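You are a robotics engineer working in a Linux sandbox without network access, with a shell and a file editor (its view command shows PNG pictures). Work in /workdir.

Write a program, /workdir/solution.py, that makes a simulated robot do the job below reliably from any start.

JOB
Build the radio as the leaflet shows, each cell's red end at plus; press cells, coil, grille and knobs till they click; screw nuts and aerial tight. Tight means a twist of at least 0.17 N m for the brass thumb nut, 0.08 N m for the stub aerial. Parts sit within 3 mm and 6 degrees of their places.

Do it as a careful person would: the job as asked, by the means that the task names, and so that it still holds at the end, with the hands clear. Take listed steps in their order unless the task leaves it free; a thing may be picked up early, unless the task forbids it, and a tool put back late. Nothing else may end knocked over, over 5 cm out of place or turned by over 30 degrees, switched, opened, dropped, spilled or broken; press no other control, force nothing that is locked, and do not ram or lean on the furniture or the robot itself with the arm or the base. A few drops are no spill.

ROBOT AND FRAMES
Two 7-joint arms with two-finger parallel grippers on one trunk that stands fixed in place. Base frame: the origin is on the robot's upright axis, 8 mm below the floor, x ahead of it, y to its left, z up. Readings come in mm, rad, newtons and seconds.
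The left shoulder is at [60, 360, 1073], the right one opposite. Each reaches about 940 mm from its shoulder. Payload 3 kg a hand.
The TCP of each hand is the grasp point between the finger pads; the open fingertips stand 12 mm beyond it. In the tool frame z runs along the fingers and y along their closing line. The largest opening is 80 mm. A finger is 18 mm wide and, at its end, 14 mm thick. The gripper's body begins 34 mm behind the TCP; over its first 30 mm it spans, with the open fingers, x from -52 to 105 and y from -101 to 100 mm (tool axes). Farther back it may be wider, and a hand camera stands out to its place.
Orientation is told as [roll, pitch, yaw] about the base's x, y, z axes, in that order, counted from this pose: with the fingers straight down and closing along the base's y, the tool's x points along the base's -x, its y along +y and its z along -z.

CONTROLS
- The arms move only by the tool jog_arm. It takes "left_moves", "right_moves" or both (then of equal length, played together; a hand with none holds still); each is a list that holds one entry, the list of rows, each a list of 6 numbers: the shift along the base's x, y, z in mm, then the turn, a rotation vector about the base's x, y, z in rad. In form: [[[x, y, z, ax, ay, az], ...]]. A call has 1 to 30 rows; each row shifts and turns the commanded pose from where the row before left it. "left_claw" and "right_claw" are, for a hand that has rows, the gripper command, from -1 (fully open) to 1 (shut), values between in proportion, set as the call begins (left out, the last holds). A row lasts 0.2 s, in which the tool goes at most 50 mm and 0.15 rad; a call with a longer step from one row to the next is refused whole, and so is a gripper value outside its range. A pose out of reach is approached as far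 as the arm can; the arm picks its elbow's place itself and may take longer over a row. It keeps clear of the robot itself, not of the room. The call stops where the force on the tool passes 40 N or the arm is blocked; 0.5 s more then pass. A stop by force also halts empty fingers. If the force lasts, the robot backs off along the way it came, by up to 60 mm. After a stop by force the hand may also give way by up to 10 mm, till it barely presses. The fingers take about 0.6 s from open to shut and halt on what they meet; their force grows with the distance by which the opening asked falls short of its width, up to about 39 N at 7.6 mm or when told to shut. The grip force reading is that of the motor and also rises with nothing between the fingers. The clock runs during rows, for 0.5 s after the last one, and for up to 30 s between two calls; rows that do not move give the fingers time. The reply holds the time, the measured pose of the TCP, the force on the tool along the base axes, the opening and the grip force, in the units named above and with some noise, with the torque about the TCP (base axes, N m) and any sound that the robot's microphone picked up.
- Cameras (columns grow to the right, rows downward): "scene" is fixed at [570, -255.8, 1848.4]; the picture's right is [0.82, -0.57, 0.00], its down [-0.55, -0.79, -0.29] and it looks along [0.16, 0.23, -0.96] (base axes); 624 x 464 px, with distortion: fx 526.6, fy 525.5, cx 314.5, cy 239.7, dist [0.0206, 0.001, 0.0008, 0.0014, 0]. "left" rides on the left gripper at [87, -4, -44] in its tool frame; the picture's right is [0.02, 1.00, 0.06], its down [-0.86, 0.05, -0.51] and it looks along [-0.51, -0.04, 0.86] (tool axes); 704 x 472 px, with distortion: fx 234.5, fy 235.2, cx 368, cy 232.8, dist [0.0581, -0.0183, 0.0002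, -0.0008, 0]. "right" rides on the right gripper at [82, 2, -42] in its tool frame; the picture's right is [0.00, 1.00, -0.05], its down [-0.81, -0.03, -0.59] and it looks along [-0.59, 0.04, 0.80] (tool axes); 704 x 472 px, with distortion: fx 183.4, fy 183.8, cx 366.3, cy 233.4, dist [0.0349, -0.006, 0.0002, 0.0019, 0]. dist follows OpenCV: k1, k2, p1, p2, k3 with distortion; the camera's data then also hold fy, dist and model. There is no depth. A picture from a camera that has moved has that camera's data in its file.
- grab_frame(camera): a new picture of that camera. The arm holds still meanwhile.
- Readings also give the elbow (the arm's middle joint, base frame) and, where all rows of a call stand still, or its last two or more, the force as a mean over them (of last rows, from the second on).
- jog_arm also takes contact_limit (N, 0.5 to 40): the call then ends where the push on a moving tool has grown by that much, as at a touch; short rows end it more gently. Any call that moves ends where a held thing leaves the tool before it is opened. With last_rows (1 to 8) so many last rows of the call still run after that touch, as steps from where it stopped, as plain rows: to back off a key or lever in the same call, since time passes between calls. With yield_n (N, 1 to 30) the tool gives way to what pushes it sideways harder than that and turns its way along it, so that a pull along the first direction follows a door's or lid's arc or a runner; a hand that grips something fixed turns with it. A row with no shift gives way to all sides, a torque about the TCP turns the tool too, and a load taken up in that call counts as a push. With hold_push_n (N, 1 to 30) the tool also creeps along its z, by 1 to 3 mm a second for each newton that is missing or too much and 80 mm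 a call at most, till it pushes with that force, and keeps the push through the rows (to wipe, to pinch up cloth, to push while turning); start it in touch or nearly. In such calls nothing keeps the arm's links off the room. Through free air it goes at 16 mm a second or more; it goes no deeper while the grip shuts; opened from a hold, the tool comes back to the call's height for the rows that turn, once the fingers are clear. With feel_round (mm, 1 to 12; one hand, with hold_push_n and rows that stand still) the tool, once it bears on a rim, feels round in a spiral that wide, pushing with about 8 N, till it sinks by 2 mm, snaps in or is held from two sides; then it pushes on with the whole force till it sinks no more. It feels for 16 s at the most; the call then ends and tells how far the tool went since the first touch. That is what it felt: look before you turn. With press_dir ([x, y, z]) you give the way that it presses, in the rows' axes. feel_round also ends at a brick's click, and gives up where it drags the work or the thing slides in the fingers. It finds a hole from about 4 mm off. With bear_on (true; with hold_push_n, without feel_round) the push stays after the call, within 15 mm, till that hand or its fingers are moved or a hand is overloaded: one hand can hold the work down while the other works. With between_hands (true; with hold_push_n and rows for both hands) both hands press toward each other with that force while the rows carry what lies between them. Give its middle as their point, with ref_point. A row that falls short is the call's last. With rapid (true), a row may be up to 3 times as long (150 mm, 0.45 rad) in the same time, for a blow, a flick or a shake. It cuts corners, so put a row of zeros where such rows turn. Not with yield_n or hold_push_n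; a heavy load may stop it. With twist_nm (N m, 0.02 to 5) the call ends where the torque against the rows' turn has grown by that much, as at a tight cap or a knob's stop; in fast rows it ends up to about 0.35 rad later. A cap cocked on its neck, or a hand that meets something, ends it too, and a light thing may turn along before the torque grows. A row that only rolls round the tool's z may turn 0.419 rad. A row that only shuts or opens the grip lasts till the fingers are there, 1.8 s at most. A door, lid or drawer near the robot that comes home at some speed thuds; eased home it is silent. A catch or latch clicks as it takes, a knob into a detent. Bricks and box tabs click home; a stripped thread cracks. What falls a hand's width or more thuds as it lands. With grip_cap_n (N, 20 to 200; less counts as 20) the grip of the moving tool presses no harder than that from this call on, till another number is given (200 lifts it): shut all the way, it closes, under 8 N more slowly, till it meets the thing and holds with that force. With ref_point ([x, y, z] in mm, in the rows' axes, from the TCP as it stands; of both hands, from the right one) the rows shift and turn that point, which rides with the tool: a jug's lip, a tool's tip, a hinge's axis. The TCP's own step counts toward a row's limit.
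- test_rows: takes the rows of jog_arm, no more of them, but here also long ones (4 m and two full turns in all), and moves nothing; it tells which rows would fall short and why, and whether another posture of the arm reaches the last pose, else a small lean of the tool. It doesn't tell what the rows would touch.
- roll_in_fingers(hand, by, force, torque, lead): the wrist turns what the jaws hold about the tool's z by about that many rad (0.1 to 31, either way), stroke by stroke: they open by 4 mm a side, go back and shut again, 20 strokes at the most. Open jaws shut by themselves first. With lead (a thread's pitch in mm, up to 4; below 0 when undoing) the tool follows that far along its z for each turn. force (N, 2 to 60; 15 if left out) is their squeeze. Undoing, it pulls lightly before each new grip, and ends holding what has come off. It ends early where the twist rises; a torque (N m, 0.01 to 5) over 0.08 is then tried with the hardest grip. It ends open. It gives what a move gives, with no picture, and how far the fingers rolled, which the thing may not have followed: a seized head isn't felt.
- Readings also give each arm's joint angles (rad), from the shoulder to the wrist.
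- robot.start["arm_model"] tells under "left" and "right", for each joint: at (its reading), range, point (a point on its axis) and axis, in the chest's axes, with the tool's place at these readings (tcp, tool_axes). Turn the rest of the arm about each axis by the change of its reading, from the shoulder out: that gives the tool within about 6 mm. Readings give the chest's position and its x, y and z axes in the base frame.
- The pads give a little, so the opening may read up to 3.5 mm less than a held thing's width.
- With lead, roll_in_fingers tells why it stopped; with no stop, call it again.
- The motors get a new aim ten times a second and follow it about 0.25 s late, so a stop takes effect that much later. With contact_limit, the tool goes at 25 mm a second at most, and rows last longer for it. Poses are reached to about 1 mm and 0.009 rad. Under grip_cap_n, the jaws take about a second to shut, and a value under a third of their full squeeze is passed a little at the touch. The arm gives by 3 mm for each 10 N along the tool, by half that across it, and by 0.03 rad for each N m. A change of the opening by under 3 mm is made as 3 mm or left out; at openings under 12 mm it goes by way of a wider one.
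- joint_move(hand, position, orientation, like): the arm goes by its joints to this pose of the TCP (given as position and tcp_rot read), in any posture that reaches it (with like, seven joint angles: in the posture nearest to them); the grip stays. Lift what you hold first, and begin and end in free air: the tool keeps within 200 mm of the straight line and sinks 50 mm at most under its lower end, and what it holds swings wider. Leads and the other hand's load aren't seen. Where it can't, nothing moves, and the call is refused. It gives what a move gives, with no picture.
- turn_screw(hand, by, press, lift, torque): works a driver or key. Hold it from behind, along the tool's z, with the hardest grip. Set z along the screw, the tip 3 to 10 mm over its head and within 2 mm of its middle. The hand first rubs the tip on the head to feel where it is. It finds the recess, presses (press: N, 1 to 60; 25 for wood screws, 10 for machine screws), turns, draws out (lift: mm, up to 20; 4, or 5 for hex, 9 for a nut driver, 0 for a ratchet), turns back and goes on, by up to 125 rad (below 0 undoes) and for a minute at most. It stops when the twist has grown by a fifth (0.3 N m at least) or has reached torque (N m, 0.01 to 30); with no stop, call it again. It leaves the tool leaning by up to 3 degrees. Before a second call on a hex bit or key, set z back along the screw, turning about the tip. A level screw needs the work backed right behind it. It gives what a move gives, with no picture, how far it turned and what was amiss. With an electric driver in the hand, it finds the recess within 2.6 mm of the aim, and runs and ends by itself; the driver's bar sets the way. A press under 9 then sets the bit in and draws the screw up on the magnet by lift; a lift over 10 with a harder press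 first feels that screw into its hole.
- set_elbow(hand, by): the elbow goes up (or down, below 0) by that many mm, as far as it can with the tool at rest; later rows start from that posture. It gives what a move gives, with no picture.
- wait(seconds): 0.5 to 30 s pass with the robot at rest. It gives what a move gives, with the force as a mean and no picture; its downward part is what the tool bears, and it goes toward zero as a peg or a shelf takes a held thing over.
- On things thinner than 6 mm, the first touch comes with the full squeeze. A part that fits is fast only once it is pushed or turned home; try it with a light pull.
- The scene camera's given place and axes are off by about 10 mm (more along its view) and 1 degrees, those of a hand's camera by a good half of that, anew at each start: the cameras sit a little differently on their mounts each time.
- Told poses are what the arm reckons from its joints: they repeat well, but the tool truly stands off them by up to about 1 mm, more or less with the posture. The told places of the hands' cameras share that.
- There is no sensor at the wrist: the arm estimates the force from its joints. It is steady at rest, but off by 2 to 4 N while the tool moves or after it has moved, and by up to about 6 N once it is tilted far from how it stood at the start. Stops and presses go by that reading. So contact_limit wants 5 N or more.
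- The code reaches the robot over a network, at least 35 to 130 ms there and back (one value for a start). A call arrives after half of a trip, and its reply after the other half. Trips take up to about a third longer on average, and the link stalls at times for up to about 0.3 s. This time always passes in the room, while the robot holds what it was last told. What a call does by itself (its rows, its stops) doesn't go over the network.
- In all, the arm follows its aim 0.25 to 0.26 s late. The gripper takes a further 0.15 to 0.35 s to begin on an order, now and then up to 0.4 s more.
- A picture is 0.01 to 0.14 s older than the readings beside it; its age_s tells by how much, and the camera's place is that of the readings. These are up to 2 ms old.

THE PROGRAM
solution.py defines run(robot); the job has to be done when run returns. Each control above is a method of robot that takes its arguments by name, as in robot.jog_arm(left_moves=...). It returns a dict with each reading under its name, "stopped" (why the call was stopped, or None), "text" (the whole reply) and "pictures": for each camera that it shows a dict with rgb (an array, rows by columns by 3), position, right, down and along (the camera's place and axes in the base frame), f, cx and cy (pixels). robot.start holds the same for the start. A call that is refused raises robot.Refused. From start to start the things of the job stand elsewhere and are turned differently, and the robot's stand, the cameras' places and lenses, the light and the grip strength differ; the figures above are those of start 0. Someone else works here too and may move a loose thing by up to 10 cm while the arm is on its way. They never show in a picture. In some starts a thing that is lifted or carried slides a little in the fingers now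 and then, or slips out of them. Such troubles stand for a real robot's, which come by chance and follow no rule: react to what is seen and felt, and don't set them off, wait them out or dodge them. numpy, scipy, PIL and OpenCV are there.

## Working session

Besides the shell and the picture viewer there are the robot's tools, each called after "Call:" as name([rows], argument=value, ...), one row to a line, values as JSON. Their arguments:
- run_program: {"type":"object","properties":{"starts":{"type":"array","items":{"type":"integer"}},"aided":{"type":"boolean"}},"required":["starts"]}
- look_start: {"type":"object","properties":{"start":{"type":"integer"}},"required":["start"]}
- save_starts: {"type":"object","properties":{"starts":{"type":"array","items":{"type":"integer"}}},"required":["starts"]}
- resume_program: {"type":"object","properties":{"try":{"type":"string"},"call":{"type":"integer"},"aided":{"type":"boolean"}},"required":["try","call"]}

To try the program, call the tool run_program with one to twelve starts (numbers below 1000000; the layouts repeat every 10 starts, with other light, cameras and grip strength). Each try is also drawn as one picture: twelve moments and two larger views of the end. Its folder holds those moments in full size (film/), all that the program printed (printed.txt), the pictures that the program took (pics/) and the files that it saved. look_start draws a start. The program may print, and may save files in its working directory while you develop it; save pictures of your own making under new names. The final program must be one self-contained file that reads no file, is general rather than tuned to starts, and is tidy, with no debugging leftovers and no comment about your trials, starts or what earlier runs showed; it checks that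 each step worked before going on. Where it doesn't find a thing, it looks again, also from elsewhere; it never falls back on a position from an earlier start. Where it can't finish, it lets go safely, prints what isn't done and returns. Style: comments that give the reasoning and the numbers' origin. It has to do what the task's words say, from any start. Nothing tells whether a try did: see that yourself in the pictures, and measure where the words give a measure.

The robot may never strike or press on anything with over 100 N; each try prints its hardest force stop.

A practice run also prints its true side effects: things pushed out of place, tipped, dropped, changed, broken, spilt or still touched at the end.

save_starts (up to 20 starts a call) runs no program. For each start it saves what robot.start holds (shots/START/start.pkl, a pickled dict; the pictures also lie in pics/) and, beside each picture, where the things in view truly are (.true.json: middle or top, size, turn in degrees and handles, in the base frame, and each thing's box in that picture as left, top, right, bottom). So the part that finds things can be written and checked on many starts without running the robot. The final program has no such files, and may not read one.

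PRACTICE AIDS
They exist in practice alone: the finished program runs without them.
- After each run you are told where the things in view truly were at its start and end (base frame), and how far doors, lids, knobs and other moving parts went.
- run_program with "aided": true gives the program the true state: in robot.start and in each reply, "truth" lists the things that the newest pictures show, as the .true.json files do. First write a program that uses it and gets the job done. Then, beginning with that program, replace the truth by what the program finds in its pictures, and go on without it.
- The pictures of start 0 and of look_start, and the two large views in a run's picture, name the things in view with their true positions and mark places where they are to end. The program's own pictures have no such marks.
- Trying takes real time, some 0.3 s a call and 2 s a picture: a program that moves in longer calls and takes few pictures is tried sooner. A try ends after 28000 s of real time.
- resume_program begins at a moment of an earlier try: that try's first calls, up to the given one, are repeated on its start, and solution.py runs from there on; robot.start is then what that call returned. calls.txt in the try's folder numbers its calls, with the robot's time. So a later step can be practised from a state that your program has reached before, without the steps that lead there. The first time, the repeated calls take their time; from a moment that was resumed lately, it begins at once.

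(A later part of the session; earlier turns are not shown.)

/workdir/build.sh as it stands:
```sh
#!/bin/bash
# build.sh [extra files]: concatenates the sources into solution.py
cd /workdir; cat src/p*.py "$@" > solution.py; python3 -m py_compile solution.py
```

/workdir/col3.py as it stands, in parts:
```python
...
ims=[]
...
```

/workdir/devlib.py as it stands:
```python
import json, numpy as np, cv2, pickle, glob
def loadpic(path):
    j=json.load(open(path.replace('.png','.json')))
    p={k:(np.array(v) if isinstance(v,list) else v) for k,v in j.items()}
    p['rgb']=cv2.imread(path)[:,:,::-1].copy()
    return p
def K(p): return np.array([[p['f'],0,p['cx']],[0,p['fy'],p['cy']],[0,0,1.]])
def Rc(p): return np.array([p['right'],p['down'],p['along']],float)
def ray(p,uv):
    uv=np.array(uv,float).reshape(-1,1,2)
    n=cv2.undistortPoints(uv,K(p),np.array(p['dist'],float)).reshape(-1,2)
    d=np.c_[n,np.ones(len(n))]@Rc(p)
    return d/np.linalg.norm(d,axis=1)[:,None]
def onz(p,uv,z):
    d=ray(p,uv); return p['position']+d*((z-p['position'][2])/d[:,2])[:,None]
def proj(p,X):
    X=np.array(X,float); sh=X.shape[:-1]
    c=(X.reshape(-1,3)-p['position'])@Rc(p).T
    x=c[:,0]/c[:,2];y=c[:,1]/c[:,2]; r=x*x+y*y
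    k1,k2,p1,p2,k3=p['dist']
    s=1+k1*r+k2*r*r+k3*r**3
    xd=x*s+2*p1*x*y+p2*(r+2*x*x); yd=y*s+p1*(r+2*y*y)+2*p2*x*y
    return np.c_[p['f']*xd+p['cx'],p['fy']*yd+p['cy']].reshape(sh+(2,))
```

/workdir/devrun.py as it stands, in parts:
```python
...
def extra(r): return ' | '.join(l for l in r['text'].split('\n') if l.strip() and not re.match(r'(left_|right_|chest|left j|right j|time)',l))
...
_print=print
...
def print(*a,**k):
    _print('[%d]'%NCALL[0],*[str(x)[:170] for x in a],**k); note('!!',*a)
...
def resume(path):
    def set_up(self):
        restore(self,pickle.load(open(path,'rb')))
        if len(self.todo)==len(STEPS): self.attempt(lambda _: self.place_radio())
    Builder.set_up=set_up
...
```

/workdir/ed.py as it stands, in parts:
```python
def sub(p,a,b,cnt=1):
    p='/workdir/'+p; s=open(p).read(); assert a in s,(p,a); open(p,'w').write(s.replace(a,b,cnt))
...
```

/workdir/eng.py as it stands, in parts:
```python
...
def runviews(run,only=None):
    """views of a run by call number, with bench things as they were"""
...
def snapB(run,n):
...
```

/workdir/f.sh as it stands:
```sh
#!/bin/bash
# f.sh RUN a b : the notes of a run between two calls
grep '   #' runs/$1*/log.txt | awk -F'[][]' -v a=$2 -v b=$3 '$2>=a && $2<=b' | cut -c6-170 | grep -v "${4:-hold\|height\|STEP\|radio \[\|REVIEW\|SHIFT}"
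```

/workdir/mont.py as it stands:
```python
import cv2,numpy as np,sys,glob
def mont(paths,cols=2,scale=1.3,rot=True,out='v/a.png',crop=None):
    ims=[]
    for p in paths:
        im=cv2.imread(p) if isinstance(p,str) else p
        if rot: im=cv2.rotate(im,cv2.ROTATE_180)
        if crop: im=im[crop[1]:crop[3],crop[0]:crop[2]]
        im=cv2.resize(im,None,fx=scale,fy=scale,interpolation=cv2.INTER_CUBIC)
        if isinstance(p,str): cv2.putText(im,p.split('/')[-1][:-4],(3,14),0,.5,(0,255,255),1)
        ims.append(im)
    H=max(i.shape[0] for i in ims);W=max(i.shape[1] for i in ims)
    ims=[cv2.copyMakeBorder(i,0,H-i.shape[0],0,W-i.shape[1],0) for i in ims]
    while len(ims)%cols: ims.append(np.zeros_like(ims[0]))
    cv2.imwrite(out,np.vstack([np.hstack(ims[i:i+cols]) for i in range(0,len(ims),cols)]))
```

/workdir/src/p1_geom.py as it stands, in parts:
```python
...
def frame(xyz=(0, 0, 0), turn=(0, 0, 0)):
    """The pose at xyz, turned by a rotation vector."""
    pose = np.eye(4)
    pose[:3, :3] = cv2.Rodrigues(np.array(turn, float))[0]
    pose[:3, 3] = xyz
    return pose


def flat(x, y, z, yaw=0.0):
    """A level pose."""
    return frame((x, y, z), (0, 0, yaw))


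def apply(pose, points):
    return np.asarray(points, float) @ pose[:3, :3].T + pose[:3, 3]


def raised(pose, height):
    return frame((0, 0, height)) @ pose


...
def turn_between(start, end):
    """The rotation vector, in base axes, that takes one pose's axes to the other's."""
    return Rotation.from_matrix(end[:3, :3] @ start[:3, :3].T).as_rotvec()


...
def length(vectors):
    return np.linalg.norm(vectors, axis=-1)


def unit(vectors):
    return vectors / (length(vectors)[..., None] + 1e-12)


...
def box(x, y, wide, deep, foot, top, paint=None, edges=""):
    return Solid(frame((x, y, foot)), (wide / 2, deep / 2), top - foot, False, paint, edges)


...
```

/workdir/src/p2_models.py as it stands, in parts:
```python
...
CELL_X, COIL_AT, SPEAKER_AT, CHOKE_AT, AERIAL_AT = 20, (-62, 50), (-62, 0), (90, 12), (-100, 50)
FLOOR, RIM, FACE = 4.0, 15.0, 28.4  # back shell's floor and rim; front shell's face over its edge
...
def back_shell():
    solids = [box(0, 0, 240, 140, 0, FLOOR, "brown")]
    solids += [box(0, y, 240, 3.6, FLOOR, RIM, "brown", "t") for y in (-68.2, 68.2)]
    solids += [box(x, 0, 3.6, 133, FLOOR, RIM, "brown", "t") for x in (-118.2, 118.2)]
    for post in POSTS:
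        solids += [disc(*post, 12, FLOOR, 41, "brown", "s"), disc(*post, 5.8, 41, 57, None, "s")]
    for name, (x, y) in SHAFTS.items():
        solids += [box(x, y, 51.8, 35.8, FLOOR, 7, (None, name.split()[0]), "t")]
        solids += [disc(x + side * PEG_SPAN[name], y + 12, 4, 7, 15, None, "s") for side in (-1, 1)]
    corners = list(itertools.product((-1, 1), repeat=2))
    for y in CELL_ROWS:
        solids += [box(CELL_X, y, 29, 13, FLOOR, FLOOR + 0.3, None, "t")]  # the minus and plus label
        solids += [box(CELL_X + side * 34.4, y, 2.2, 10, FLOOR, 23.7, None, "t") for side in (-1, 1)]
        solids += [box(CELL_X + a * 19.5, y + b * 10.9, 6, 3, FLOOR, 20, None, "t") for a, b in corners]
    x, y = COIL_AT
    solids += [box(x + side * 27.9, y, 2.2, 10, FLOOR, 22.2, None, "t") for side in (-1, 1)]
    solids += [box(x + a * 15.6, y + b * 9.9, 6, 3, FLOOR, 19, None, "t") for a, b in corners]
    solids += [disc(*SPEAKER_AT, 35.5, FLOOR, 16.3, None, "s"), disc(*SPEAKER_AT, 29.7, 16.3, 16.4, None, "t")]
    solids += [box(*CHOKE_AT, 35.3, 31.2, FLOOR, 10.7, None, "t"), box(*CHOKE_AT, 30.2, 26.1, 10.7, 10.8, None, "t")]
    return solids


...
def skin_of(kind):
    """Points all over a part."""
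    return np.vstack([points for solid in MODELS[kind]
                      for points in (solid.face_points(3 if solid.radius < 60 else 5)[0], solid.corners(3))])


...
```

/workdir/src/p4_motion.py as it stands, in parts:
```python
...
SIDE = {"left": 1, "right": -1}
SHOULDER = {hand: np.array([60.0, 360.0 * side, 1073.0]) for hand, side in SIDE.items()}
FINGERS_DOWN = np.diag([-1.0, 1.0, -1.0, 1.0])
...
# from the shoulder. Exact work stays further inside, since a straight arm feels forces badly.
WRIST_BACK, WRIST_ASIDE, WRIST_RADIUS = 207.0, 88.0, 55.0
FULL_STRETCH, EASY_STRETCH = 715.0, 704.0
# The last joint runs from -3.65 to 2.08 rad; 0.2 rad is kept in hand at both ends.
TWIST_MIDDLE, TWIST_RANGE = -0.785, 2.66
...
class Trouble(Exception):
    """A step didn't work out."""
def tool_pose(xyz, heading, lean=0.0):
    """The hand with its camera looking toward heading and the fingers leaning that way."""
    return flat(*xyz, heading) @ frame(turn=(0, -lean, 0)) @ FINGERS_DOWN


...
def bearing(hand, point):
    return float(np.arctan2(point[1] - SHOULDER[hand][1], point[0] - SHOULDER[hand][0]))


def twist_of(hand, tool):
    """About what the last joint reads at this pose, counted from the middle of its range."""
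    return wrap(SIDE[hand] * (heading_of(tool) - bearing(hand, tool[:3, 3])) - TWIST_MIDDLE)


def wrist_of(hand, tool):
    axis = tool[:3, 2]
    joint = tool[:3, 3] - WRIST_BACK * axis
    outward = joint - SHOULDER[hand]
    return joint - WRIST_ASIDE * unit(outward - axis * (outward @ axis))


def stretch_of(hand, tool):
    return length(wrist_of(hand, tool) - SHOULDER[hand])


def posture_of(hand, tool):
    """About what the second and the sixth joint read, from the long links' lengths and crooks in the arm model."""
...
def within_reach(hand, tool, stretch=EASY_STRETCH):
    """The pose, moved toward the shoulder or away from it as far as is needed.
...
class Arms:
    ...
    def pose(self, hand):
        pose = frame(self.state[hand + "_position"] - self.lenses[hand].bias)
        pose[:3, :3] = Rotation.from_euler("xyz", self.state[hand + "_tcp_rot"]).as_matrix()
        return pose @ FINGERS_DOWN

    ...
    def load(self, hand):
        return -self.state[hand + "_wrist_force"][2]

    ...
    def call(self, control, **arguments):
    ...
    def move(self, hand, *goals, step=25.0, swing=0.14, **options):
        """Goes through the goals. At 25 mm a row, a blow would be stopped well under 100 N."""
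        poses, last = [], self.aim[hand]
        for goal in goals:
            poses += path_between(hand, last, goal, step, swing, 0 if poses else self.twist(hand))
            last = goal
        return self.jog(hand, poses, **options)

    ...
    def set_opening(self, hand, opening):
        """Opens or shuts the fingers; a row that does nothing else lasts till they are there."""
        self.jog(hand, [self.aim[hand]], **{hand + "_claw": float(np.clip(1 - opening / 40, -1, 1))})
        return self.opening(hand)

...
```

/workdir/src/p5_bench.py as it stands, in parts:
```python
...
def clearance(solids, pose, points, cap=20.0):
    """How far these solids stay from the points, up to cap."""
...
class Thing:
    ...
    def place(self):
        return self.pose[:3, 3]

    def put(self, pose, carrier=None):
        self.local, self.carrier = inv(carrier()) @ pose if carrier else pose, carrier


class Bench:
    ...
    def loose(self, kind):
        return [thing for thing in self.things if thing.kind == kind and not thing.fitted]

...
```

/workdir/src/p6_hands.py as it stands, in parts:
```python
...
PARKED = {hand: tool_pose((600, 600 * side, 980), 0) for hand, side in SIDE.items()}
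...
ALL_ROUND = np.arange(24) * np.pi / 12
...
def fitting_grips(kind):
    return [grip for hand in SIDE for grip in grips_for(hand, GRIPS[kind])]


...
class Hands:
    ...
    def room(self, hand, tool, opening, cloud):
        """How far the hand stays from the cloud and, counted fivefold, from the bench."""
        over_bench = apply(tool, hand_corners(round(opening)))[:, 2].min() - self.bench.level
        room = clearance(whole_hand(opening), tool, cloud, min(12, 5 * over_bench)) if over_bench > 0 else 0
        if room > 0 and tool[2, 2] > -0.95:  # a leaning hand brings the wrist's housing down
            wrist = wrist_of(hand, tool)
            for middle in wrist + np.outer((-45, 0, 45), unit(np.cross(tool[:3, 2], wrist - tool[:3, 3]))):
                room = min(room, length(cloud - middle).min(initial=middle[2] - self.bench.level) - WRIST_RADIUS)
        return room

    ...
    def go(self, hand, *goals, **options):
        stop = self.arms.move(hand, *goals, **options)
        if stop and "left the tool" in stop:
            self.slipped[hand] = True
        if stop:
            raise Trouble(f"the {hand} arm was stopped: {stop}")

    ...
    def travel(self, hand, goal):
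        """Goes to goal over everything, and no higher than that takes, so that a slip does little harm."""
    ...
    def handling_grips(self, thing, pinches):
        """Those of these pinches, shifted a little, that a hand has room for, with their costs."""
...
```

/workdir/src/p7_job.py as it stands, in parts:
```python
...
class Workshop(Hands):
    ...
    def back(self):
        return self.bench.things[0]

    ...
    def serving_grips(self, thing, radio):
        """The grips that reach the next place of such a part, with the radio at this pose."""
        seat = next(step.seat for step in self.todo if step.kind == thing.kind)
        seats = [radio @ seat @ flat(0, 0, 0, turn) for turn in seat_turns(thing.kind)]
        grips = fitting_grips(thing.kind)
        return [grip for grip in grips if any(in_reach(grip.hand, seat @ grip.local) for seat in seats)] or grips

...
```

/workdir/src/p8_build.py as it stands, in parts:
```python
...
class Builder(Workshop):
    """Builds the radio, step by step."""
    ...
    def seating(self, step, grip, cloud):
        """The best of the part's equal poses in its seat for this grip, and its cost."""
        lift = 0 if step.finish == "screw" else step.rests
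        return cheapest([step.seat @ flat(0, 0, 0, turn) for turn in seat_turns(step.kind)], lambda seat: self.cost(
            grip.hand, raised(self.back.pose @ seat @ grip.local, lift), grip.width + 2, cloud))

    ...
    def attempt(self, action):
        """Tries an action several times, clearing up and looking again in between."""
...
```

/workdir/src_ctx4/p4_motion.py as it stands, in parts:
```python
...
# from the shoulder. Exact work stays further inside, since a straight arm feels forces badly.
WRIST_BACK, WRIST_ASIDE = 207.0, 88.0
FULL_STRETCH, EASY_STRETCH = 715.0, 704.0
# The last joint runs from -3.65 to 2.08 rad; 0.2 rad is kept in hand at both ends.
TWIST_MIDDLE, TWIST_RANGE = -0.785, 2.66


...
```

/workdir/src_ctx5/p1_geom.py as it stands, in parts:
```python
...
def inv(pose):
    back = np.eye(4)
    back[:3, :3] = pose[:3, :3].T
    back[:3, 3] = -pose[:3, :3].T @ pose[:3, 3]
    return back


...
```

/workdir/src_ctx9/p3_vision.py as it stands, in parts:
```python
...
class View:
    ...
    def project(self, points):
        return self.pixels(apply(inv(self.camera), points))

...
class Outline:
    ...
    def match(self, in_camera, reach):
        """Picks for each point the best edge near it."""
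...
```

```bash
cd /workdir && cat res.sh && cat > /tmp/res.py <<'E'

resume('/workdir/runs/042_start1507/snap0226.pkl')
_rs=restore
def restore(B,d): _rs(B,d); B.todo=B.todo[:1]
E
./build.sh devrun.py /tmp/res.py
```

```text
#!/bin/bash
cd /workdir; printf "\nresume('/workdir/runs/$1/snap%04d.pkl')\n" $2 > /tmp/res.py; ./build.sh devrun.py /tmp/res.py
```

Call:
resume_program(try="042_start1507", call=226)

```text
start 1507: the simulator could not run this start; take another
```

Call:
resume_program(try="042_start1507", call=226)

```text
start 1507: the program ran to its end; ended at 1708 s after 482 calls; force stops 0; side effects: none; picture: runs/044_start1507/film.png
truly, at the start (base frame, mm): radio back shell middle [804.0, -56.0, 761.0], turned -82.0 degrees; red choke middle [656.0, -88.0, 746.0], turned -106.0 degrees; round radio speaker middle [742.0, 112.0, 747.0], turned -69.0 degrees; blue radio board middle [776.0, 261.0, 757.0], turned -68.0 degrees; green radio board middle [904.0, 241.0, 757.0], turned -80.0 degrees; radio front shell middle [874.0, -351.0, 754.0], turned -105.0 degrees; copper aerial coil middle [662.0, -189.0, 740.0], turned 177.0 degrees; purple laptop cell middle [616.0, 131.0, 741.0], turned -93.0 degrees; purple laptop cell middle [653.0, 232.0, 741.0], turned -22.0 degrees; brass thumb nut middle [636.0, -257.0, 740.0], turned -62.0 degrees; brass thumb nut middle [686.0, 125.0, 740.0], turned -105.0 degrees; black speaker grille middle [854.0, 126.0, 740.0], turned -102.0 degrees; red radio knob middle [761.0, -258.0, 741.0], turned -95.0 degrees; white radio knob middle [670.0, 44.0, 741.0], turned -91.0 degrees; stub aerial middle [710.0, -329.0, 767.0], turned -133.0 degrees; teal block battery middle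 [709.0, -549.0, 756.0], turned -121.0 degrees
truly, at the end (base frame, mm): radio back shell middle [698.0, -76.0, 761.0], turned -81.0 degrees; red choke middle [676.0, -390.0, 746.0], turned -105.0 degrees; round radio speaker middle [742.0, 112.0, 747.0], turned -69.0 degrees; blue radio board middle [776.0, 261.0, 757.0], turned -68.0 degrees; green radio board middle [904.0, 241.0, 757.0], turned -80.0 degrees; radio front shell middle [874.0, -351.0, 754.0], turned -105.0 degrees; copper aerial coil middle [729.0, -91.0, 744.0], turned -165.0 degrees; purple laptop cell middle [616.0, 131.0, 741.0], turned -93.0 degrees; purple laptop cell middle [653.0, 232.0, 741.0], turned -22.0 degrees; brass thumb nut middle [636.0, -257.0, 740.0], turned -62.0 degrees; brass thumb nut middle [686.0, 125.0, 740.0], turned -105.0 degrees; black speaker grille middle [854.0, 126.0, 740.0], turned -102.0 degrees; red radio knob middle [761.0, -258.0, 741.0], turned -95.0 degrees; white radio knob middle [662.0, 74.0, 741.0], turned -91.0 degrees; stub aerial middle [710.0, -329.0, 767.0], turned -133.0 degrees; round silver motor middle [678.0, -651.0, 759.0], turned -61.0 degrees
[235] Trying again: the coil couldn't be pinched where it lay.
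[275] Trying again: the coil couldn't be pinched where it lay.
[319] Trying again: the coil couldn't be pinched where it lay.
[359] Trying again: the coil couldn't be pinched where it lay.
[399] Trying again: the coil couldn't be pinched where it lay.
[443] Trying again: the coil couldn't be pinched where it lay.
[483] Trying again: the coil couldn't be pinched where it lay.
[527] Trying again: the coil couldn't be pinched where it lay.
[571] Trying again: the coil couldn't be pinched where it lay.
[611] Trying again: the coil couldn't be pinched where it lay.
[664] Trying again: the coil couldn't be pinched where it lay.
[705] Trying again: the coil couldn't be pinched where it lay.
[705] Given up: no attempt worked.
[708] Not fitted: coil
```

```bash
cd /workdir && ls runs | tail -4; ls runs/042_start1503/pics | wc -l; ls runs/043* 2>/dev/null | head
```

```text
042_start1508
042_start1509
043_start1507
044_start1507
600
log.txt
pics
printed.txt
snap0226.pkl
snap0269.pkl
snap0310.pkl
snap0350.pkl
snap0390.pkl
snap0434.pkl
snap0474.pkl
```

```bash
cd /workdir && ./f.sh 044 226 450 "hold\|height\|STEP\|REVIEW\|radio\|SHIFT\|!!"; grep "hold_push\|contact_limit" runs/044_start1507/log.txt | cut -c1-175 | head -10; python3 - <<'E'
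from eng import *; from mont import mont
V=runviews('044'); ns=[n for n in V if 298<n<311]; ims=[]
for n in ns:
    v=V[n]; p=flat(729,-90,743.3,np.radians(-165)); v.others=[]
    c=v.project(p[:3,3]); lo=(c-55).astype(int).clip(0); im=np.clip(v.image[lo[1]:lo[1]+110,lo[0]:lo[0]+110,::-1]*1.8,0,255).astype(np.uint8)
    ims.append(cv2.rotate(cv2.resize(im,(380,380),interpolation=cv2.INTER_CUBIC),cv2.ROTATE_180))
mont(ims,4,1,rot=False)
E
```

```text
[269] FIND coil [729.0, -84.0, 732.0] True 0.68 at [727.9, -85.7, 743.2] tilt 0.02
[310] FIND coil [728.0, -86.0, 732.0] True 0.73 at [729.3, -84.2, 743.4] tilt 0.02
[353] FIND coil [729.0, -84.0, 732.0] True 0.71 at [728.4, -88.3, 742.8] tilt 0.01
[393] FIND coil [728.0, -88.0, 732.0] True 0.71 at [730.2, -88.1, 742.8] tilt 0.02
[434] FIND coil [730.0, -88.0, 732.0] True 0.64 at [731.5, -87.6, 743.3] tilt 0.0
233 jog_ left 10r [0.0, 0.0, -14.0, 0.0, -0.0, 0.0] {'contact_limit': 6} -> 483.4 j[0.3, 1.1, 0.3] [737.2, -84.2, 766.4] rpy [-0.004, 0.496, 2.564] F [0.1, -1.1, 0.3] op 0.0 g
234 jog_ left 4r [-6.0, -10.39, 0.0, 0.0, 0.0, 0.0] {'hold_push_n': 6} -> 484.8 j[0.4, 1.1, 0.3] [732.5, -94.9, 766.9] rpy [-0.005, 0.503, 2.562] F [1.6, -1.1, 6.6] op 0.0 g 2
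273 jog_ right 10r [0.0, 0.0, -14.0, 0.0, 0.0, 0.0] {'contact_limit': 6} -> 584.6 j[0.1, 1.0, 0.4] [725.7, -89.9, 763.9] rpy [0.006, 0.0, 1.956] F [-0.8, 0.2, 1.3] op 0.0 g 25
274 jog_ right 4r [12.0, 0.0, 0.0, -0.0, -0.0, -0.0] {'hold_push_n': 6} -> 586.0 j[0.1, 1.0, 0.4] [737.3, -89.8, 764.0] rpy [0.005, -0.002, 1.958] F [-6.1, -1.3, 8.2] op 0.0 g
317 jog_ left 10r [0.0, 0.0, -14.0, -0.0, -0.0, 0.0] {'contact_limit': 6} -> 704.4 j[0.4, 1.1, 0.3] [738.1, -84.3, 766.6] rpy [-0.002, 0.499, 2.564] F [-0.4, -2.5, 0.4] op 0.0
318 jog_ left 4r [-6.0, -10.39, 0.0, 0.0, 0.0, 0.0] {'hold_push_n': 6} -> 705.8 j[0.4, 1.1, 0.2] [733.6, -94.5, 766.5] rpy [-0.005, 0.504, 2.562] F [1.1, 0.0, 5.9] op 0.0 g 26
357 jog_ right 10r [0.0, 0.0, -14.0, 0.0, 0.0, 0.0] {'contact_limit': 6} -> 802.3 j[0.1, 1.0, 0.4] [728.8, -88.9, 764.0] rpy [0.0, 0.005, 1.954] F [-0.9, 1.1, 0.9] op 0.0 g 25
358 jog_ right 4r [12.0, 0.0, 0.0, -0.0, -0.0, -0.0] {'hold_push_n': 6} -> 803.7 j[0.1, 1.1, 0.4] [741.0, -89.0, 764.0] rpy [0.0, 0.004, 1.957] F [-4.4, -1.4, 6.1] op 0.0 g 25
397 jog_ right 10r [0.0, 0.0, -14.0, 0.0, 0.0, -0.0] {'contact_limit': 6} -> 902.5 j[0.0, 1.0, 0.5] [724.7, -90.6, 764.2] rpy [0.005, 0.0, 1.956] F [-0.3, 0.0, 1.6] op 0.0 g 2
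398 jog_ right 4r [10.39, 6.0, 0.0, 0.0, 0.0, 0.0] {'hold_push_n': 6} -> 904.0 j[0.0, 1.1, 0.5] [734.7, -85.4, 764.2] rpy [0.005, 0.0, 1.955] F [-2.7, -2.6, 6.9] op 0.0 g 25.9
```

View /workdir/v/a.png

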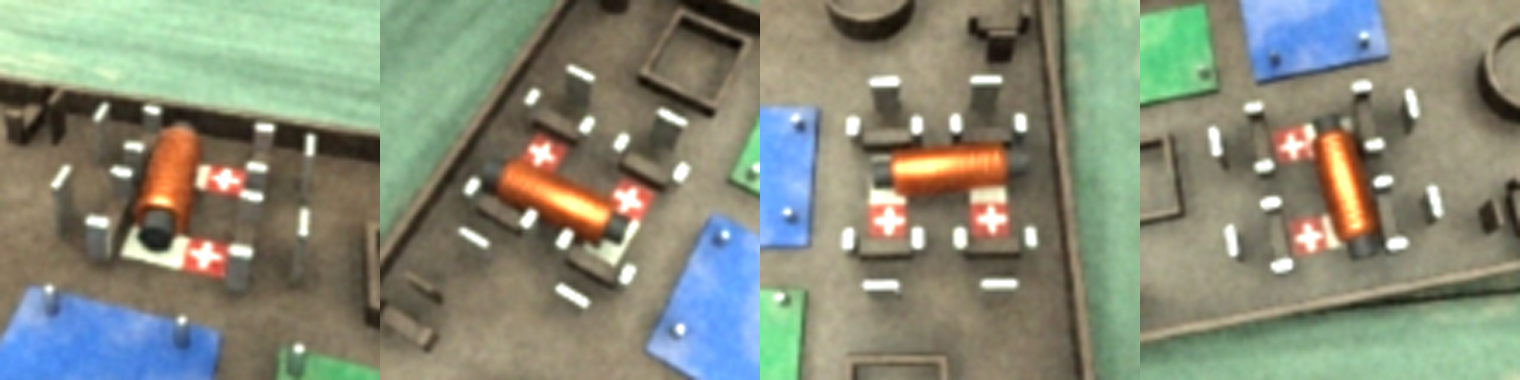

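```bash
cd /workdir && cat > t2.py <<'E'
from ed import *
sub('src/p2_models.py','''FLOOR, 20, None, "t") for a, b in corners]
''','''FLOOR, 20, None, "t") for a, b in corners]
        solids += [box(CELL_X + side * 19.5, y, 6, 19, FLOOR, 11.7) for side in (-1, 1)]
''')
E
python3 t2.py; cat > t.py <<'E'
from eng import *; import time
B=snapB('044',269); thing=B.bench.loose('coil')[0]; pose=thing.pose
skin,cloud=apply(pose,skin_of('coil')),B.bench.cloud(thing); beside=cloud[cloud[:,2]>skin[:,2].min()+3]
print((inv(B.back.pose)@pose)[:3,3].round(1))
for way in (12,24,40):
  for turn in ALL_ROUND[::2]:
    shift=apply(flat(0,0,0,turn),(way,0,0)); thing.put(frame(shift)@pose)
    c=min(clearance(thing.solids, frame(share * shift) @ pose, beside) for share in (0.3, 0.6, 1))
    if c>-1: print(way,shift.round(0),round(c,1),round(min((c for c,_ in B.handling_grips(thing,square_pinches)),default=np.inf),1))
thing.put(pose)
for st in B.todo[1:3]:
    t=B.bench.loose('cell')[0]; print([round(B.seating(st,g,B.bench.cloud(t,thing))[1],1) for g in fitting_grips('cell')])
E
timeout 550 python3 -u t.py
```

```text
[14.8 28.1 10.6]
12 [12.  0.  0.] 0.3 109.2
12 [-12.   0.   0.] 0.3 inf
12 [-10.  -6.   0.] 3.4 inf
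12 [ -6. -10.   0.] 3.2 inf
12 [ -0. -12.   0.] 0.7 inf
12 [  6. -10.   0.] 1.3 inf
12 [10. -6.  0.] 2.9 inf
24 [-21. -12.   0.] -0.8 114.7
```

```bash
cd /workdir && cat > ex9.py <<'E'


# dev: pushes far parts beyond the pinch reach, to practise drawing them back
def _build(self):
    self.attempt(self.survey); a=self.arms; h='left'
    for kind,r,z,rad in (('speaker',901,24,28),('grille',903,10,28)):
        t=self.bench.loose(kind)[0]; b=bearing(h,t.place); r0=length(t.place[:2]-SHOULDER[h][:2])
        at=lambda q,z: tool_pose((60+q*np.cos(b),360+q*np.sin(b),self.bench.level+z),b+np.pi,-0.9)
        z=max(z,17); self.travel(h,at(r0-rad-25,60)); a.set_opening(h,0); self.go(h,at(r0-rad-25,z),step=5); self.go(h,at(r-rad-13,z),step=3); self.go(h,at(r-rad-25,z),at(r-rad-25,70))
    for kind in ('speaker','grille'):
        def act(_):
            t=self.bench.loose(kind)
            if not t: raise Trouble('not seen')
            self.shift(t[0],self.serving_grips(t[0],self.back.pose))
        self.attempt(act); print('shifted',kind)
Builder.build=_build
E
./build.sh devrun.py ex9.py
```

```text
(no output)
```

Call:
run_program(starts=[1605])

```text
start 1605: the program ran to its end; ended at 121 s after 55 calls; force stops 0; side effects: none; picture: runs/045_start1605/film.png
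truly, at the start (base frame, mm): radio back shell middle [729.0, -70.0, 753.0], turned -87.0 degrees; red choke middle [726.0, -253.0, 739.0], turned 141.0 degrees; round radio speaker middle [869.0, 49.0, 740.0], turned -84.0 degrees; blue radio board middle [758.0, 221.0, 750.0], turned -44.0 degrees; green radio board middle [841.0, 244.0, 750.0], turned -95.0 degrees; radio front shell middle [922.0, -328.0, 747.0], turned -80.0 degrees; copper aerial coil middle [607.0, -324.0, 733.0], turned 15.0 degrees; purple laptop cell middle [604.0, 183.0, 734.0], turned -126.0 degrees; purple laptop cell middle [670.0, 212.0, 734.0], turned -83.0 degrees; brass thumb nut middle [587.0, -151.0, 733.0], turned -96.0 degrees; brass thumb nut middle [636.0, 87.0, 733.0], turned -105.0 degrees; black speaker grille middle [890.0, 154.0, 733.0], turned -93.0 degrees; red radio knob middle [742.0, 89.0, 734.0], turned -52.0 degrees; white radio knob middle [643.0, -219.0, 734.0], turned -110.0 degrees; stub aerial middle [739.0, -405.0, 760.0], turned -95.0 degrees; teal block battery middle [697.0, -521.0, 749.0], turned -53.0 degrees
truly, at the end (base frame, mm): radio back shell middle [729.0, -70.0, 753.0], turned -87.0 degrees; red choke middle [726.0, -253.0, 739.0], turned 141.0 degrees; round radio speaker middle [885.0, 42.0, 740.0], turned -77.0 degrees; blue radio board middle [758.0, 221.0, 750.0], turned -44.0 degrees; green radio board middle [841.0, 244.0, 750.0], turned -95.0 degrees; radio front shell middle [922.0, -328.0, 747.0], turned -80.0 degrees; copper aerial coil middle [607.0, -324.0, 733.0], turned 15.0 degrees; purple laptop cell middle [608.0, 177.0, 734.0], turned -127.0 degrees; purple laptop cell middle [670.0, 212.0, 734.0], turned -83.0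 degrees; brass thumb nut middle [587.0, -151.0, 733.0], turned -96.0 degrees; brass thumb nut middle [636.0, 87.0, 733.0], turned -105.0 degrees; black speaker grille middle [890.0, 154.0, 733.0], turned -93.0 degrees; red radio knob middle [742.0, 89.0, 734.0], turned -52.0 degrees; white radio knob middle [643.0, -219.0, 734.0], turned -110.0 degrees; stub aerial middle [739.0, -405.0, 760.0], turned -95.0 degrees; round silver motor middle [626.0, -680.0, 752.0], turned -82.0 degrees
[51] Given up: the left arm was stopped: stopped in row 10 (left hand): the arm was blocked (hand on something outside); the commanded pose is now the measured one.
[55] Not fitted: coil, cell, cell, choke, speaker, green board, blue board, front, nut, nut, grille, red knob, white knob, aerial
```

```bash
cd /workdir && tail -9 runs/045_start1605/log.txt | cut -c1-200; grep -l "arm was blocked" runs/*/log.txt; python3 - <<'E'
from mont import mont; import cv2,glob
F=sorted(glob.glob('runs/045_start1605/film/*')); print(F[-5:])
mont([cv2.imread(f) for f in F[-5:-2]],3,0.8,rot=False)
E
```

```text
49 jog_ left 1r [0.0, 0.0, 0.0, 0.0, 0.0, 0.0] {'left_claw': 1.0} -> 101.3 j[0.5, 1.2, -0.4] [821.2, 67.1, 786.2] rpy [0.0, 0.899, 2.775] F [-1.9, 0.7, -0.2] op 0.0 g 30.3 
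50 jog_ left 8r [0.0, 0.0, -36.0, 0.0, -0.0, 0.0]  -> 103.5 j[0.5, 1.3, -0.4] [823.4, 65.3, 758.4] rpy [0.0, 0.909, 2.775] F [-2.7, 0.6, -1.8] op 0.0 g 30.2 the left forearm leant on something, up to 
51 jog_ left 15r [41.86, -16.1, 0.0, 0.0, 0.0, 0.0]  -> 106.0 j[0.4, 1.4, -0.2] [844.7, 58.1, 750.2] rpy [0.0, 0.899, 2.775] F [-1.9, 0.5, 1.6] op 0.0 g 30.1 the left forearm leant on something, up to
   # [51] !! Given up: the left arm was stopped: stopped in row 10 (left hand): the arm was blocked (hand on something outside); the commanded pose is now the measured one.
52 jog_ left 1r [0.0, 0.0, 0.0, 0.0, 0.0, 0.0] {'left_claw': 0.85} -> 107.5 j[0.4, 1.4, -0.2] [845.1, 57.8, 750.7] rpy [0.0, 0.9, 2.775] F [-1.8, 0.8, 1.5] op 6.0 g 0.0 the left forearm leant on somet
53 jog_ left 6r [0.0, 0.0, 106.6, -0.0, -0.0, -0.0]  -> 109.5 j[0.3, 1.1, -0.1] [844.6, 57.7, 856.1] rpy [-0.002, 0.899, 2.775] F [-1.2, -1.1, 0.2] op 6.0 g 0.1 the left forearm leant on something, up
54 jog_ left 30r [-143.68, 318.82, 72.73, -0.27, 0.35, 2.06]  -> 116.2 j[0.5, 0.5, -0.5] [700.6, 375.5, 928.4] rpy [-0.003, 0.368, -1.448] F [-1.9, -0.1, 0.0] op 6.0 g 0.0 stops so far: 1
55 jog_ left 21r [-100.58, 223.18, 50.91, -0.22, -0.25, 1.44]  -> 121.0 j[0.3, 0.3, -0.8] [599.5, 598.3, 978.6] rpy [0.002, -0.005, 0.002] F [0.5, -0.2, -1.7] op 6.0 g 0.0 stops so far: 1
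   # [55] !! Not fitted: coil, cell, cell, choke, speaker, green board, blue board, front, nut, nut, grille, red knob, white knob, aerial
runs/042_start1500/log.txt
runs/045_start1605/log.txt
['runs/045_start1605/film/07_77s.png', 'runs/045_start1605/film/08_84s.png', 'runs/045_start1605/film/09_100s.png', 'runs/045_start1605/film/10_106s.png', 'runs/045_start1605/film/11_121s.png']
```

View /workdir/v/a.png

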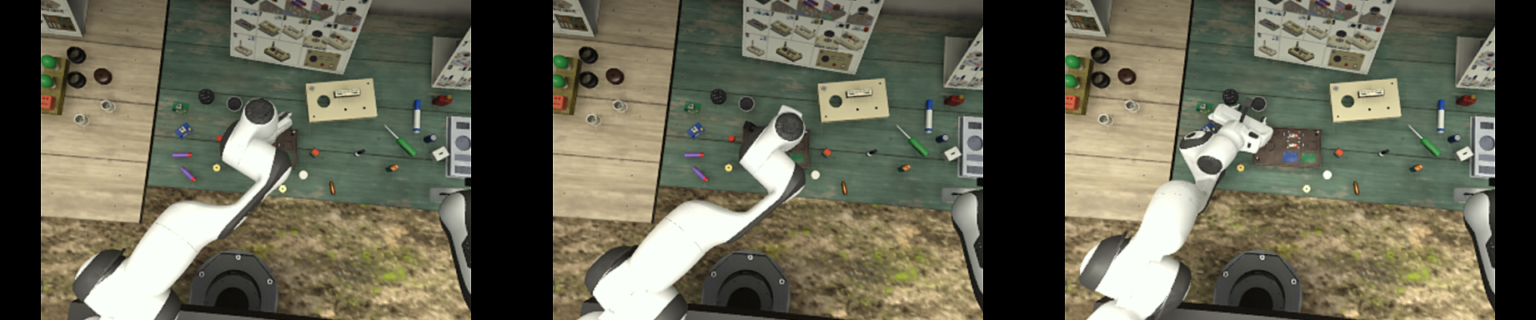

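```bash
cd /workdir; grep -o "the left forearm leant[^|]*" runs/045_start1605/log.txt | uniq | head -3; for f in $(grep -l "leant on\|arm was blocked" runs/*/log.txt); do echo $f; grep -m1 -B3 "leant on\|arm was blocked" $f | cut -c1-330; done; cat > t.py <<'E'
from eng import *; import pickle
m=pickle.load(open(sorted(glob.glob('runs/045_start1605/view*.pkl'))[-1],'rb'))
T=tool_pose((823.4,65.3,758.4),2.775,-0.909); w=wrist_of('left',T); print('wrist',w.round(0),'level',m['level'],stretch_of('left',T),posture_of('left',T))
for k,p in (('cell',flat(604,183,734,np.radians(-126))),('cell',flat(670,212,734,np.radians(-83))),('nut',flat(636,87,726))):
    S=apply(p,skin_of(k)); ax=unit(np.cross(T[:3,2],w-T[:3,3])); print(k,[length(S-(w+a*ax)).min().round(0) for a in(-45,0,45)],ax.round(2))
d=pickle.load(open('shots/5/start.pkl','rb')); print(json.dumps(d['arm_model']['left'])[:900])
E
timeout 100 python3 t.py
```

```text
the left forearm leant on something, up to 30 N
the left forearm leant on something, up to 30 N 
the left forearm leant on something, up to 7 N 
runs/021_start6/log.txt
   # [351] refit grille [-0.0, 0.1, 0.0] 0.85
352 jog_ left 1r [0.0, 0.0, 0.0, 0.0, 0.0, 0.0] {'left_claw': -0.7} -> 588.9 [836.7, 70.7, 777.0] rpy [-0.007, 0.796, -2.624] F [0.1, -1.0, 1.0] op 68.0 g 0.1 
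353 jog_ left 1r [0.07, -0.32, 0.0, -0.0, -0.0, 0.0]  -> 589.7 [836.7, 70.7, 777.0] rpy [-0.007, 0.798, -2.623] F [0.1, -1.0, 0.9] op 68.0 g 0.1 
354 jog_ left 6r [0.0, 0.0, -20.11, 0.0, -0.0, 0.0] {'contact_limit': 7} -> 591.5 [836.6, 69.4, 757.9] rpy [-0.003, 0.798, -2.622] F [2.2, -0.3, 3.5] op 68.0 g 0.1 the left forearm leant on something, up to 8 N
runs/029_start1200/log.txt
   # [709] refit grille [0.0, 0.0, 0.1] 0.82
710 jog_ left 1r [0.0, 0.0, 0.0, 0.0, 0.0, 0.0] {'left_claw': -0.7} -> 1366.5 j[0.2, 1.4, 0.2] [906.3, 108.9, 775.5] rpy [0.0, 0.806, 2.882] F [0.1, -1.0, 0.3] op 67.9 g 0.0 
711 jog_ left 1r [0.01, 0.0, 0.0, -0.0, -0.0, -0.0]  -> 1367.2 j[0.2, 1.4, 0.2] [906.3, 108.9, 775.5] rpy [0.0, 0.806, 2.882] F [-0.4, -1.4, 0.3] op 67.9 g 0.1 
712 jog_ left 6r [0.0, 0.0, -20.25, -0.0, -0.0, -0.0] {'contact_limit': 7} -> 1369.0 j[0.2, 1.5, 0.2] [908.1, 110.4, 758.3] rpy [0.0, 0.81, 2.883] F [1.3, 0.3, 0.0] op 67.9 g 0.0 the left forearm leant on something, up to 18 N
runs/042_start1500/log.txt
   # [1038] refit grille [-0.0, -0.0, 0.1] 0.76
1039 jog_ left 1r [0.0, 0.0, 0.0, 0.0, 0.0, 0.0] {'left_claw': -0.7} -> 2133.5 j[0.2, 1.4, 0.1] [906.8, 109.4, 776.8] rpy [0.005, 0.796, 2.876] F [0.9, -1.2, -1.0] op 68.0 g 0.1 
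1040 jog_ left 1r [0.05, 0.06, 0.0, 0.0, -0.0, -0.0]  -> 2134.3 j[0.2, 1.4, 0.1] [906.8, 109.4, 776.8] rpy [0.005, 0.796, 2.876] F [0.9, -1.0, -0.9] op 68.0 g 0.0 
1041 jog_ left 6r [0.0, 0.0, -20.24, -0.0, 0.0, 0.0] {'contact_limit': 7} -> 2136.1 j[0.2, 1.5, 0.1] [907.3, 109.8, 757.7] rpy [0.005, 0.796, 2.876] F [0.9, -2.4, -1.1] op 68.0 g 0.0 the left forearm leant on something, up to 11 N
runs/045_start1605/log.txt
   # [47] REVIEW missing [] new [('front', 922, -328), ('nut', 587, -150), ('nut', 637, 86), ('red knob', 742, 88), ('green board', 841, 243), ('grille', 889, 154), ('choke', 726, -253), ('blue board', 758, 221), ('white knob', 643, -218), ('speaker', 870, 48), ('aerial', 739, -404), ('cell', 670, 213), ('cell', 605, 183), ('coi
48 jog_ left 8r [100.86, 135.97, -70.2, -0.13, -0.53, -0.24]  -> 99.5 j[0.5, 1.2, -0.4] [821.3, 67.4, 786.2] rpy [0.0, 0.899, 2.777] F [-1.6, 0.6, -0.4] op 80.0 g 0.0 
49 jog_ left 1r [0.0, 0.0, 0.0, 0.0, 0.0, 0.0] {'left_claw': 1.0} -> 101.3 j[0.5, 1.2, -0.4] [821.2, 67.1, 786.2] rpy [0.0, 0.899, 2.775] F [-1.9, 0.7, -0.2] op 0.0 g 30.3 
50 jog_ left 8r [0.0, 0.0, -36.0, 0.0, -0.0, 0.0]  -> 103.5 j[0.5, 1.3, -0.4] [823.4, 65.3, 758.4] rpy [0.0, 0.909, 2.775] F [-2.7, 0.6, -1.8] op 0.0 g 30.2 the left forearm leant on something, up to 30 N
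wrist [621. 144. 816.] level 731.0 653.5045328847817 (np.float64(1.2438048195889477), np.float64(-0.3448354336404802))
cell [np.float64(93.0), np.float64(81.0), np.float64(77.0)] [0.36 0.93 0.  ]
cell [np.float64(126.0), np.float64(96.0), np.float64(81.0)] [0.36 0.93 0.  ]
nut [np.float64(79.0), np.float64(89.0), np.float64(115.0)] [0.36 0.93 0.  ]
{"at": [0.15359, 0.23178, 0.08535, 1.93313, -0.02356, 0.97896, 0.24976], "range": [[-2.86234, 2.86234], [-1.72788, 1.72788], [-2.86234, 2.86234], [0.10472, 3.03687], [-2.86234, 2.86234], [-0.57596, 3.12414], [-3.64774, 2.07694]], "point": [[60.0, 360.0, 0.0], [60.0, 360.0, 0.0], [131.7, 348.9, 307.6], [209.7, 329.7, 288.7], [563.4, 241.4, 142.4], [563.4, 241.4, 142.4], [648.5, 219.7, 35.3]], "axis": [[0.0, 0.0, -1.0], [0.153, 0.9882, 0.0], [-0.227, 0.0351, -0.9733], [0.2345, 0.9719, -0.0196], [-0.8034, 0.2051, 0.559], [0.2474, 0.9689, 0.0], [0.0012, -0.0003, 1.0]], "slides": [false, false, false, false, false, false, false], "tcp": [648.4, 219.7, -64.7], "tool_axes": [[-1.0, 0.0002, 0.0012], [0.0002, 1.0, 0.0003], [-0.0012, 0.0003, -1.0]]}
```

```bash
cd /workdir
cat > lobe1.py <<'E'
from eng import *; import pickle,sys
from scipy.optimize import least_squares
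AM=pickle.load(open('shots/5/start.pkl','rb'))['arm_model']
def fk(h,q):
    m=AM[h]; T=frame((0,0,1073)); out=[]
    for a,p,x,v in zip(m['at'],m['point'],m['axis'],q):
        out.append((apply(T,p),T[:3,:3]@x)); T=T@frame(p,np.array(x)*(v-a))@frame(-np.array(p))
    F=frame(m['tcp']); F[:3,:3]=np.array(m['tool_axes']).T; return T@F,out
def ik(h,T,j):
    best=None; lo,hi=np.array(AM[h]['range']).T
    for j5 in (0,1.2,-1.2):
        q0=np.clip(np.r_[j,.8,j5,.4,twist_of(h,T)+TWIST_MIDDLE],lo+.01,hi-.01)
        def f(q): P=fk(h,q)[0]; return np.r_[P[:3,3]-T[:3,3],200*turn_between(P,T),15*(q[:3]-j),.3*q[4]]
        r=least_squares(f,q0,bounds=(lo,hi),max_nfev=40)
        if best is None or r.cost<best.cost: best=r
    return best.x,best.cost
if __name__=='__main__':
  print([np.round(AM[h]['axis'][5],1) for h in SIDE])
  for d in sorted(sum((glob.glob(f'runs/{r}*') for r in sys.argv[1:]),[])):
    lev=pickle.load(open(sorted(glob.glob(d+'/view*.pkl'))[-1],'rb'))['level']; last=-99
    for l in open(d+'/log.txt'):
        m=re.match(r'(\d+) jog_ (\w+) .*? j(\[.*?\]) (\[.*?\]) rpy (\[.*?\])',l)
        if not m or not ('contact_limit' in l or 'leant' in l) or int(m[1])<last+8: continue
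        T=frame(eval(m[4])); T[:3,:3]=Rotation.from_euler('xyz',eval(m[5])).as_matrix(); T=T@FINGERS_DOWN; h=m[2]
        if T[2,2]<-.87 or T[2,3]>lev+90: continue
        last=int(m[1]); q,c=ik(h,T,np.array(eval(m[3]))); w,ax=fk(h,q)[1][5]; ax=-ax*np.sign(AM[h]['axis'][5][1])*SIDE[h]
        low=(w+110*ax)[2]-lev
        if low<100: print(d[5:],m[1],h,'lean %.2f'%np.arccos(-T[2,2]),'j5 %.1f j6 %.2f (model %.2f)'%(q[4],q[5],posture_of(h,T)[1]),'wrist %d (model %d) lobe %d'%(w[2]-lev,wrist_of(h,T)[2]-lev,low),'fit %.1f'%c,'LEANT'*('leant' in l))
E
timeout 560 python3 -u lobe1.py 045 042 028 029_start1200
```

```text
[array([0.2, 1. , 0. ]), array([-0.2,  1. , -0. ])]
028_start1200 439 left lean 0.80 j5 -0.8 j6 0.19 (model 0.10) wrist 105 (model 99) lobe 70 fit 0.3 
028_start1200 447 left lean 0.80 j5 -0.7 j6 -0.42 (model -0.36) wrist 125 (model 98) lobe 60 fit 0.3 
028_start1204 417 left lean 0.70 j5 -0.1 j6 0.24 (model 0.18) wrist 140 (model 136) lobe 86 fit 0.2 
028_start1204 425 left lean 0.70 j5 -0.4 j6 -0.04 (model -0.12) wrist 153 (model 139) lobe 89 fit 0.4 
028_start1205 264 left lean 0.70 j5 -0.9 j6 0.26 (model 0.15) wrist 141 (model 131) lobe 99 fit 0.2 
028_start1205 272 left lean 0.70 j5 -0.6 j6 -0.56 (model -0.47) wrist 159 (model 130) lobe 97 fit 0.3 
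028_start1205 547 left lean 0.70 j5 -0.6 j6 0.12 (model 0.07) wrist 123 (model 119) lobe 98 fit 0.1 
028_start1205 557 left lean 0.88 j5 -0.3 j6 0.21 (model -0.07) wrist 160 (model 146) lobe 76 fit 0.2 
028_start1207 294 left lean 0.70 j5 -0.6 j6 0.20 (model 0.12) wrist 142 (model 129) lobe 86 fit 0.1 
028_start1209 291 left lean 0.90 j5 -0.6 j6 0.11 (model -0.04) wrist 147 (model 125) lobe 65 fit 0.0 
028_start1209 299 left lean 0.90 j5 -0.5 j6 -0.30 (model -0.40) wrist 162 (model 125) lobe 75 fit 0.1 
028_start1216 319 left lean 0.80 j5 -0.4 j6 0.15 (model 0.12) wrist 107 (model 103) lobe 73 fit 0.2 
028_start1216 327 left lean 0.79 j5 -0.5 j6 -0.37 (model -0.35) wrist 129 (model 105) lobe 65 fit 0.2 
028_start1219 397 left lean 0.90 j5 -0.3 j6 0.08 (model -0.03) wrist 134 (model 124) lobe 58 fit 0.1 
028_start1219 405 left lean 0.90 j5 -0.3 j6 -0.28 (model -0.39) wrist 143 (model 125) lobe 62 fit 0.2 
029_start1200 712 left lean 0.81 j5 -0.6 j6 0.14 (model 0.10) wrist 103 (model 99) lobe 75 fit 0.3 LEANT
029_start1200 723 left lean 0.81 j5 -0.6 j6 -0.39 (model -0.36) wrist 113 (model 98) lobe 61 fit 0.2 
042_start1500 1041 left lean 0.80 j5 -0.3 j6 0.13 (model 0.11) wrist 102 (model 101) lobe 85 fit 0.1 LEANT
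042_start1500 1053 left lean 0.80 j5 -0.3 j6 -0.34 (model -0.34) wrist 105 (model 103) lobe 81 fit 0.1 
042_start1502 385 right lean 1.01 j5 0.1 j6 0.68 (model 0.63) wrist 160 (model 163) lobe 71 fit 0.1 
042_start1504 987 left lean 0.70 j5 -1.3 j6 -0.15 (model -0.22) wrist 152 (model 119) lobe 88 fit 0.3 
042_start1505 430 left lean 0.70 j5 0.2 j6 0.08 (model -0.07) wrist 164 (model 172) lobe 99 fit 0.0 
042_start1506 494 left lean 0.79 j5 -0.1 j6 0.15 (model 0.14) wrist 105 (model 103) lobe 81 fit 0.1 
042_start1506 503 left lean 0.80 j5 0.1 j6 -0.35 (model -0.36) wrist 103 (model 105) lobe 85 fit 0.3 
042_start1509 563 right lean 0.90 j5 -0.1 j6 0.24 (model -0.02) wrist 165 (model 159) lobe 81 fit 0.3 
042_start1509 807 right lean 1.01 j5 0.0 j6 1.32 (model 1.43) wrist 172 (model 172) lobe 86 fit 0.0 
045_start1605 50 left lean 0.91 j5 -0.6 j6 -0.37 (model -0.34) wrist 109 (model 85) lobe 43 fit 0.1 LEANT
```

```bash
cd /workdir && cat > t2.py <<'E'
from ed import *
sub('src/p6_hands.py','''            for middle in wrist + np.outer((-45, 0, 45), unit(np.cross(tool[:3, 2], wrist - tool[:3, 3]))):
''','''            for middle in wrist + SIDE[hand] * np.outer(WRIST_SPAN, unit(np.cross(wrist - tool[:3, 3], tool[:3, 2]))):
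''')
sub('src/p4_motion.py','''WRIST_BACK, WRIST_ASIDE, WRIST_RADIUS = 207.0, 88.0, 55.0
FULL_STRETCH, EASY_STRETCH = 715.0, 704.0
''','''WRIST_BACK, WRIST_ASIDE = 207.0, 88.0
FULL_STRETCH, EASY_STRETCH = 715.0, 704.0
# Its housing is taken as balls along the sixth joint's axis; the forearm joins it on the inner side.
WRIST_RADIUS, WRIST_SPAN = 55.0, (-40, 0, 40, 80)
''')
E
python3 t2.py; cat > ex10.py <<'E'


def _fk(m,q):
    T=frame((0,0,1073)); out=[]
    for a,p,x,v in zip(m['at'],m['point'],m['axis'],q):
        out.append((apply(T,p),T[:3,:3]@x)); T=T@frame(p,np.array(x)*(v-a))@frame(-np.array(p))
    return out
def _build(self):
    a=self.arms
    def say(h,tag):
        q=a.state[h+'_joint angles']; m=a.robot.start['arm_model'][h]; w,ax=_fk(m,q)[5]; ax=-ax*np.sign(m['axis'][5][1])*SIDE[h]; z=wrist_of(h,a.pose(h))[2]
        return '%s j3 %.2f j5 %.2f j6 %.2f lobe %+d;'%(tag,q[2],q[4],q[5],(w+110*ax)[2]-z)
    for h,pts in (('left',((906,108,-.8),(790,130,-.8),(928,292,-.9),(815,330,-.9),(836,71,-.8),(760,200,-.8))),('right',((915,-300,-.8),(790,-200,-.8)))):
        for i,(x,y,l) in enumerate(pts):
            if i%2==0: a.move(h,tool_pose((680,40*SIDE[h],900),0))
            T=within_reach(h,tool_pose((x,y,900),bearing(h,(x,y))+np.pi,l),FULL_STRETCH-14); a.move(h,T); s=say(h,'came')
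            r=a.call('set_elbow',hand=h,by=100); s+=say(h,' elbow')+' off %.1f'%length(a.pose(h)[:3,3]-T[:3,3]); a.move(h,raised(T,-55),step=10); s+=say(h,' down')+' %.1f'%length(a.pose(h)[:3,3]-a.aim[h][:3,3]); _print(h[0],s,r['stopped'],extra(r)[:80] if i==0 else ''); a.move(h,T)
        a.move(h,PARKED[h])
Builder.build=_build; Builder.let_go=Builder.withdraw=lambda s:0
E
./build.sh devrun.py ex10.py
```

```text
(no output)
```

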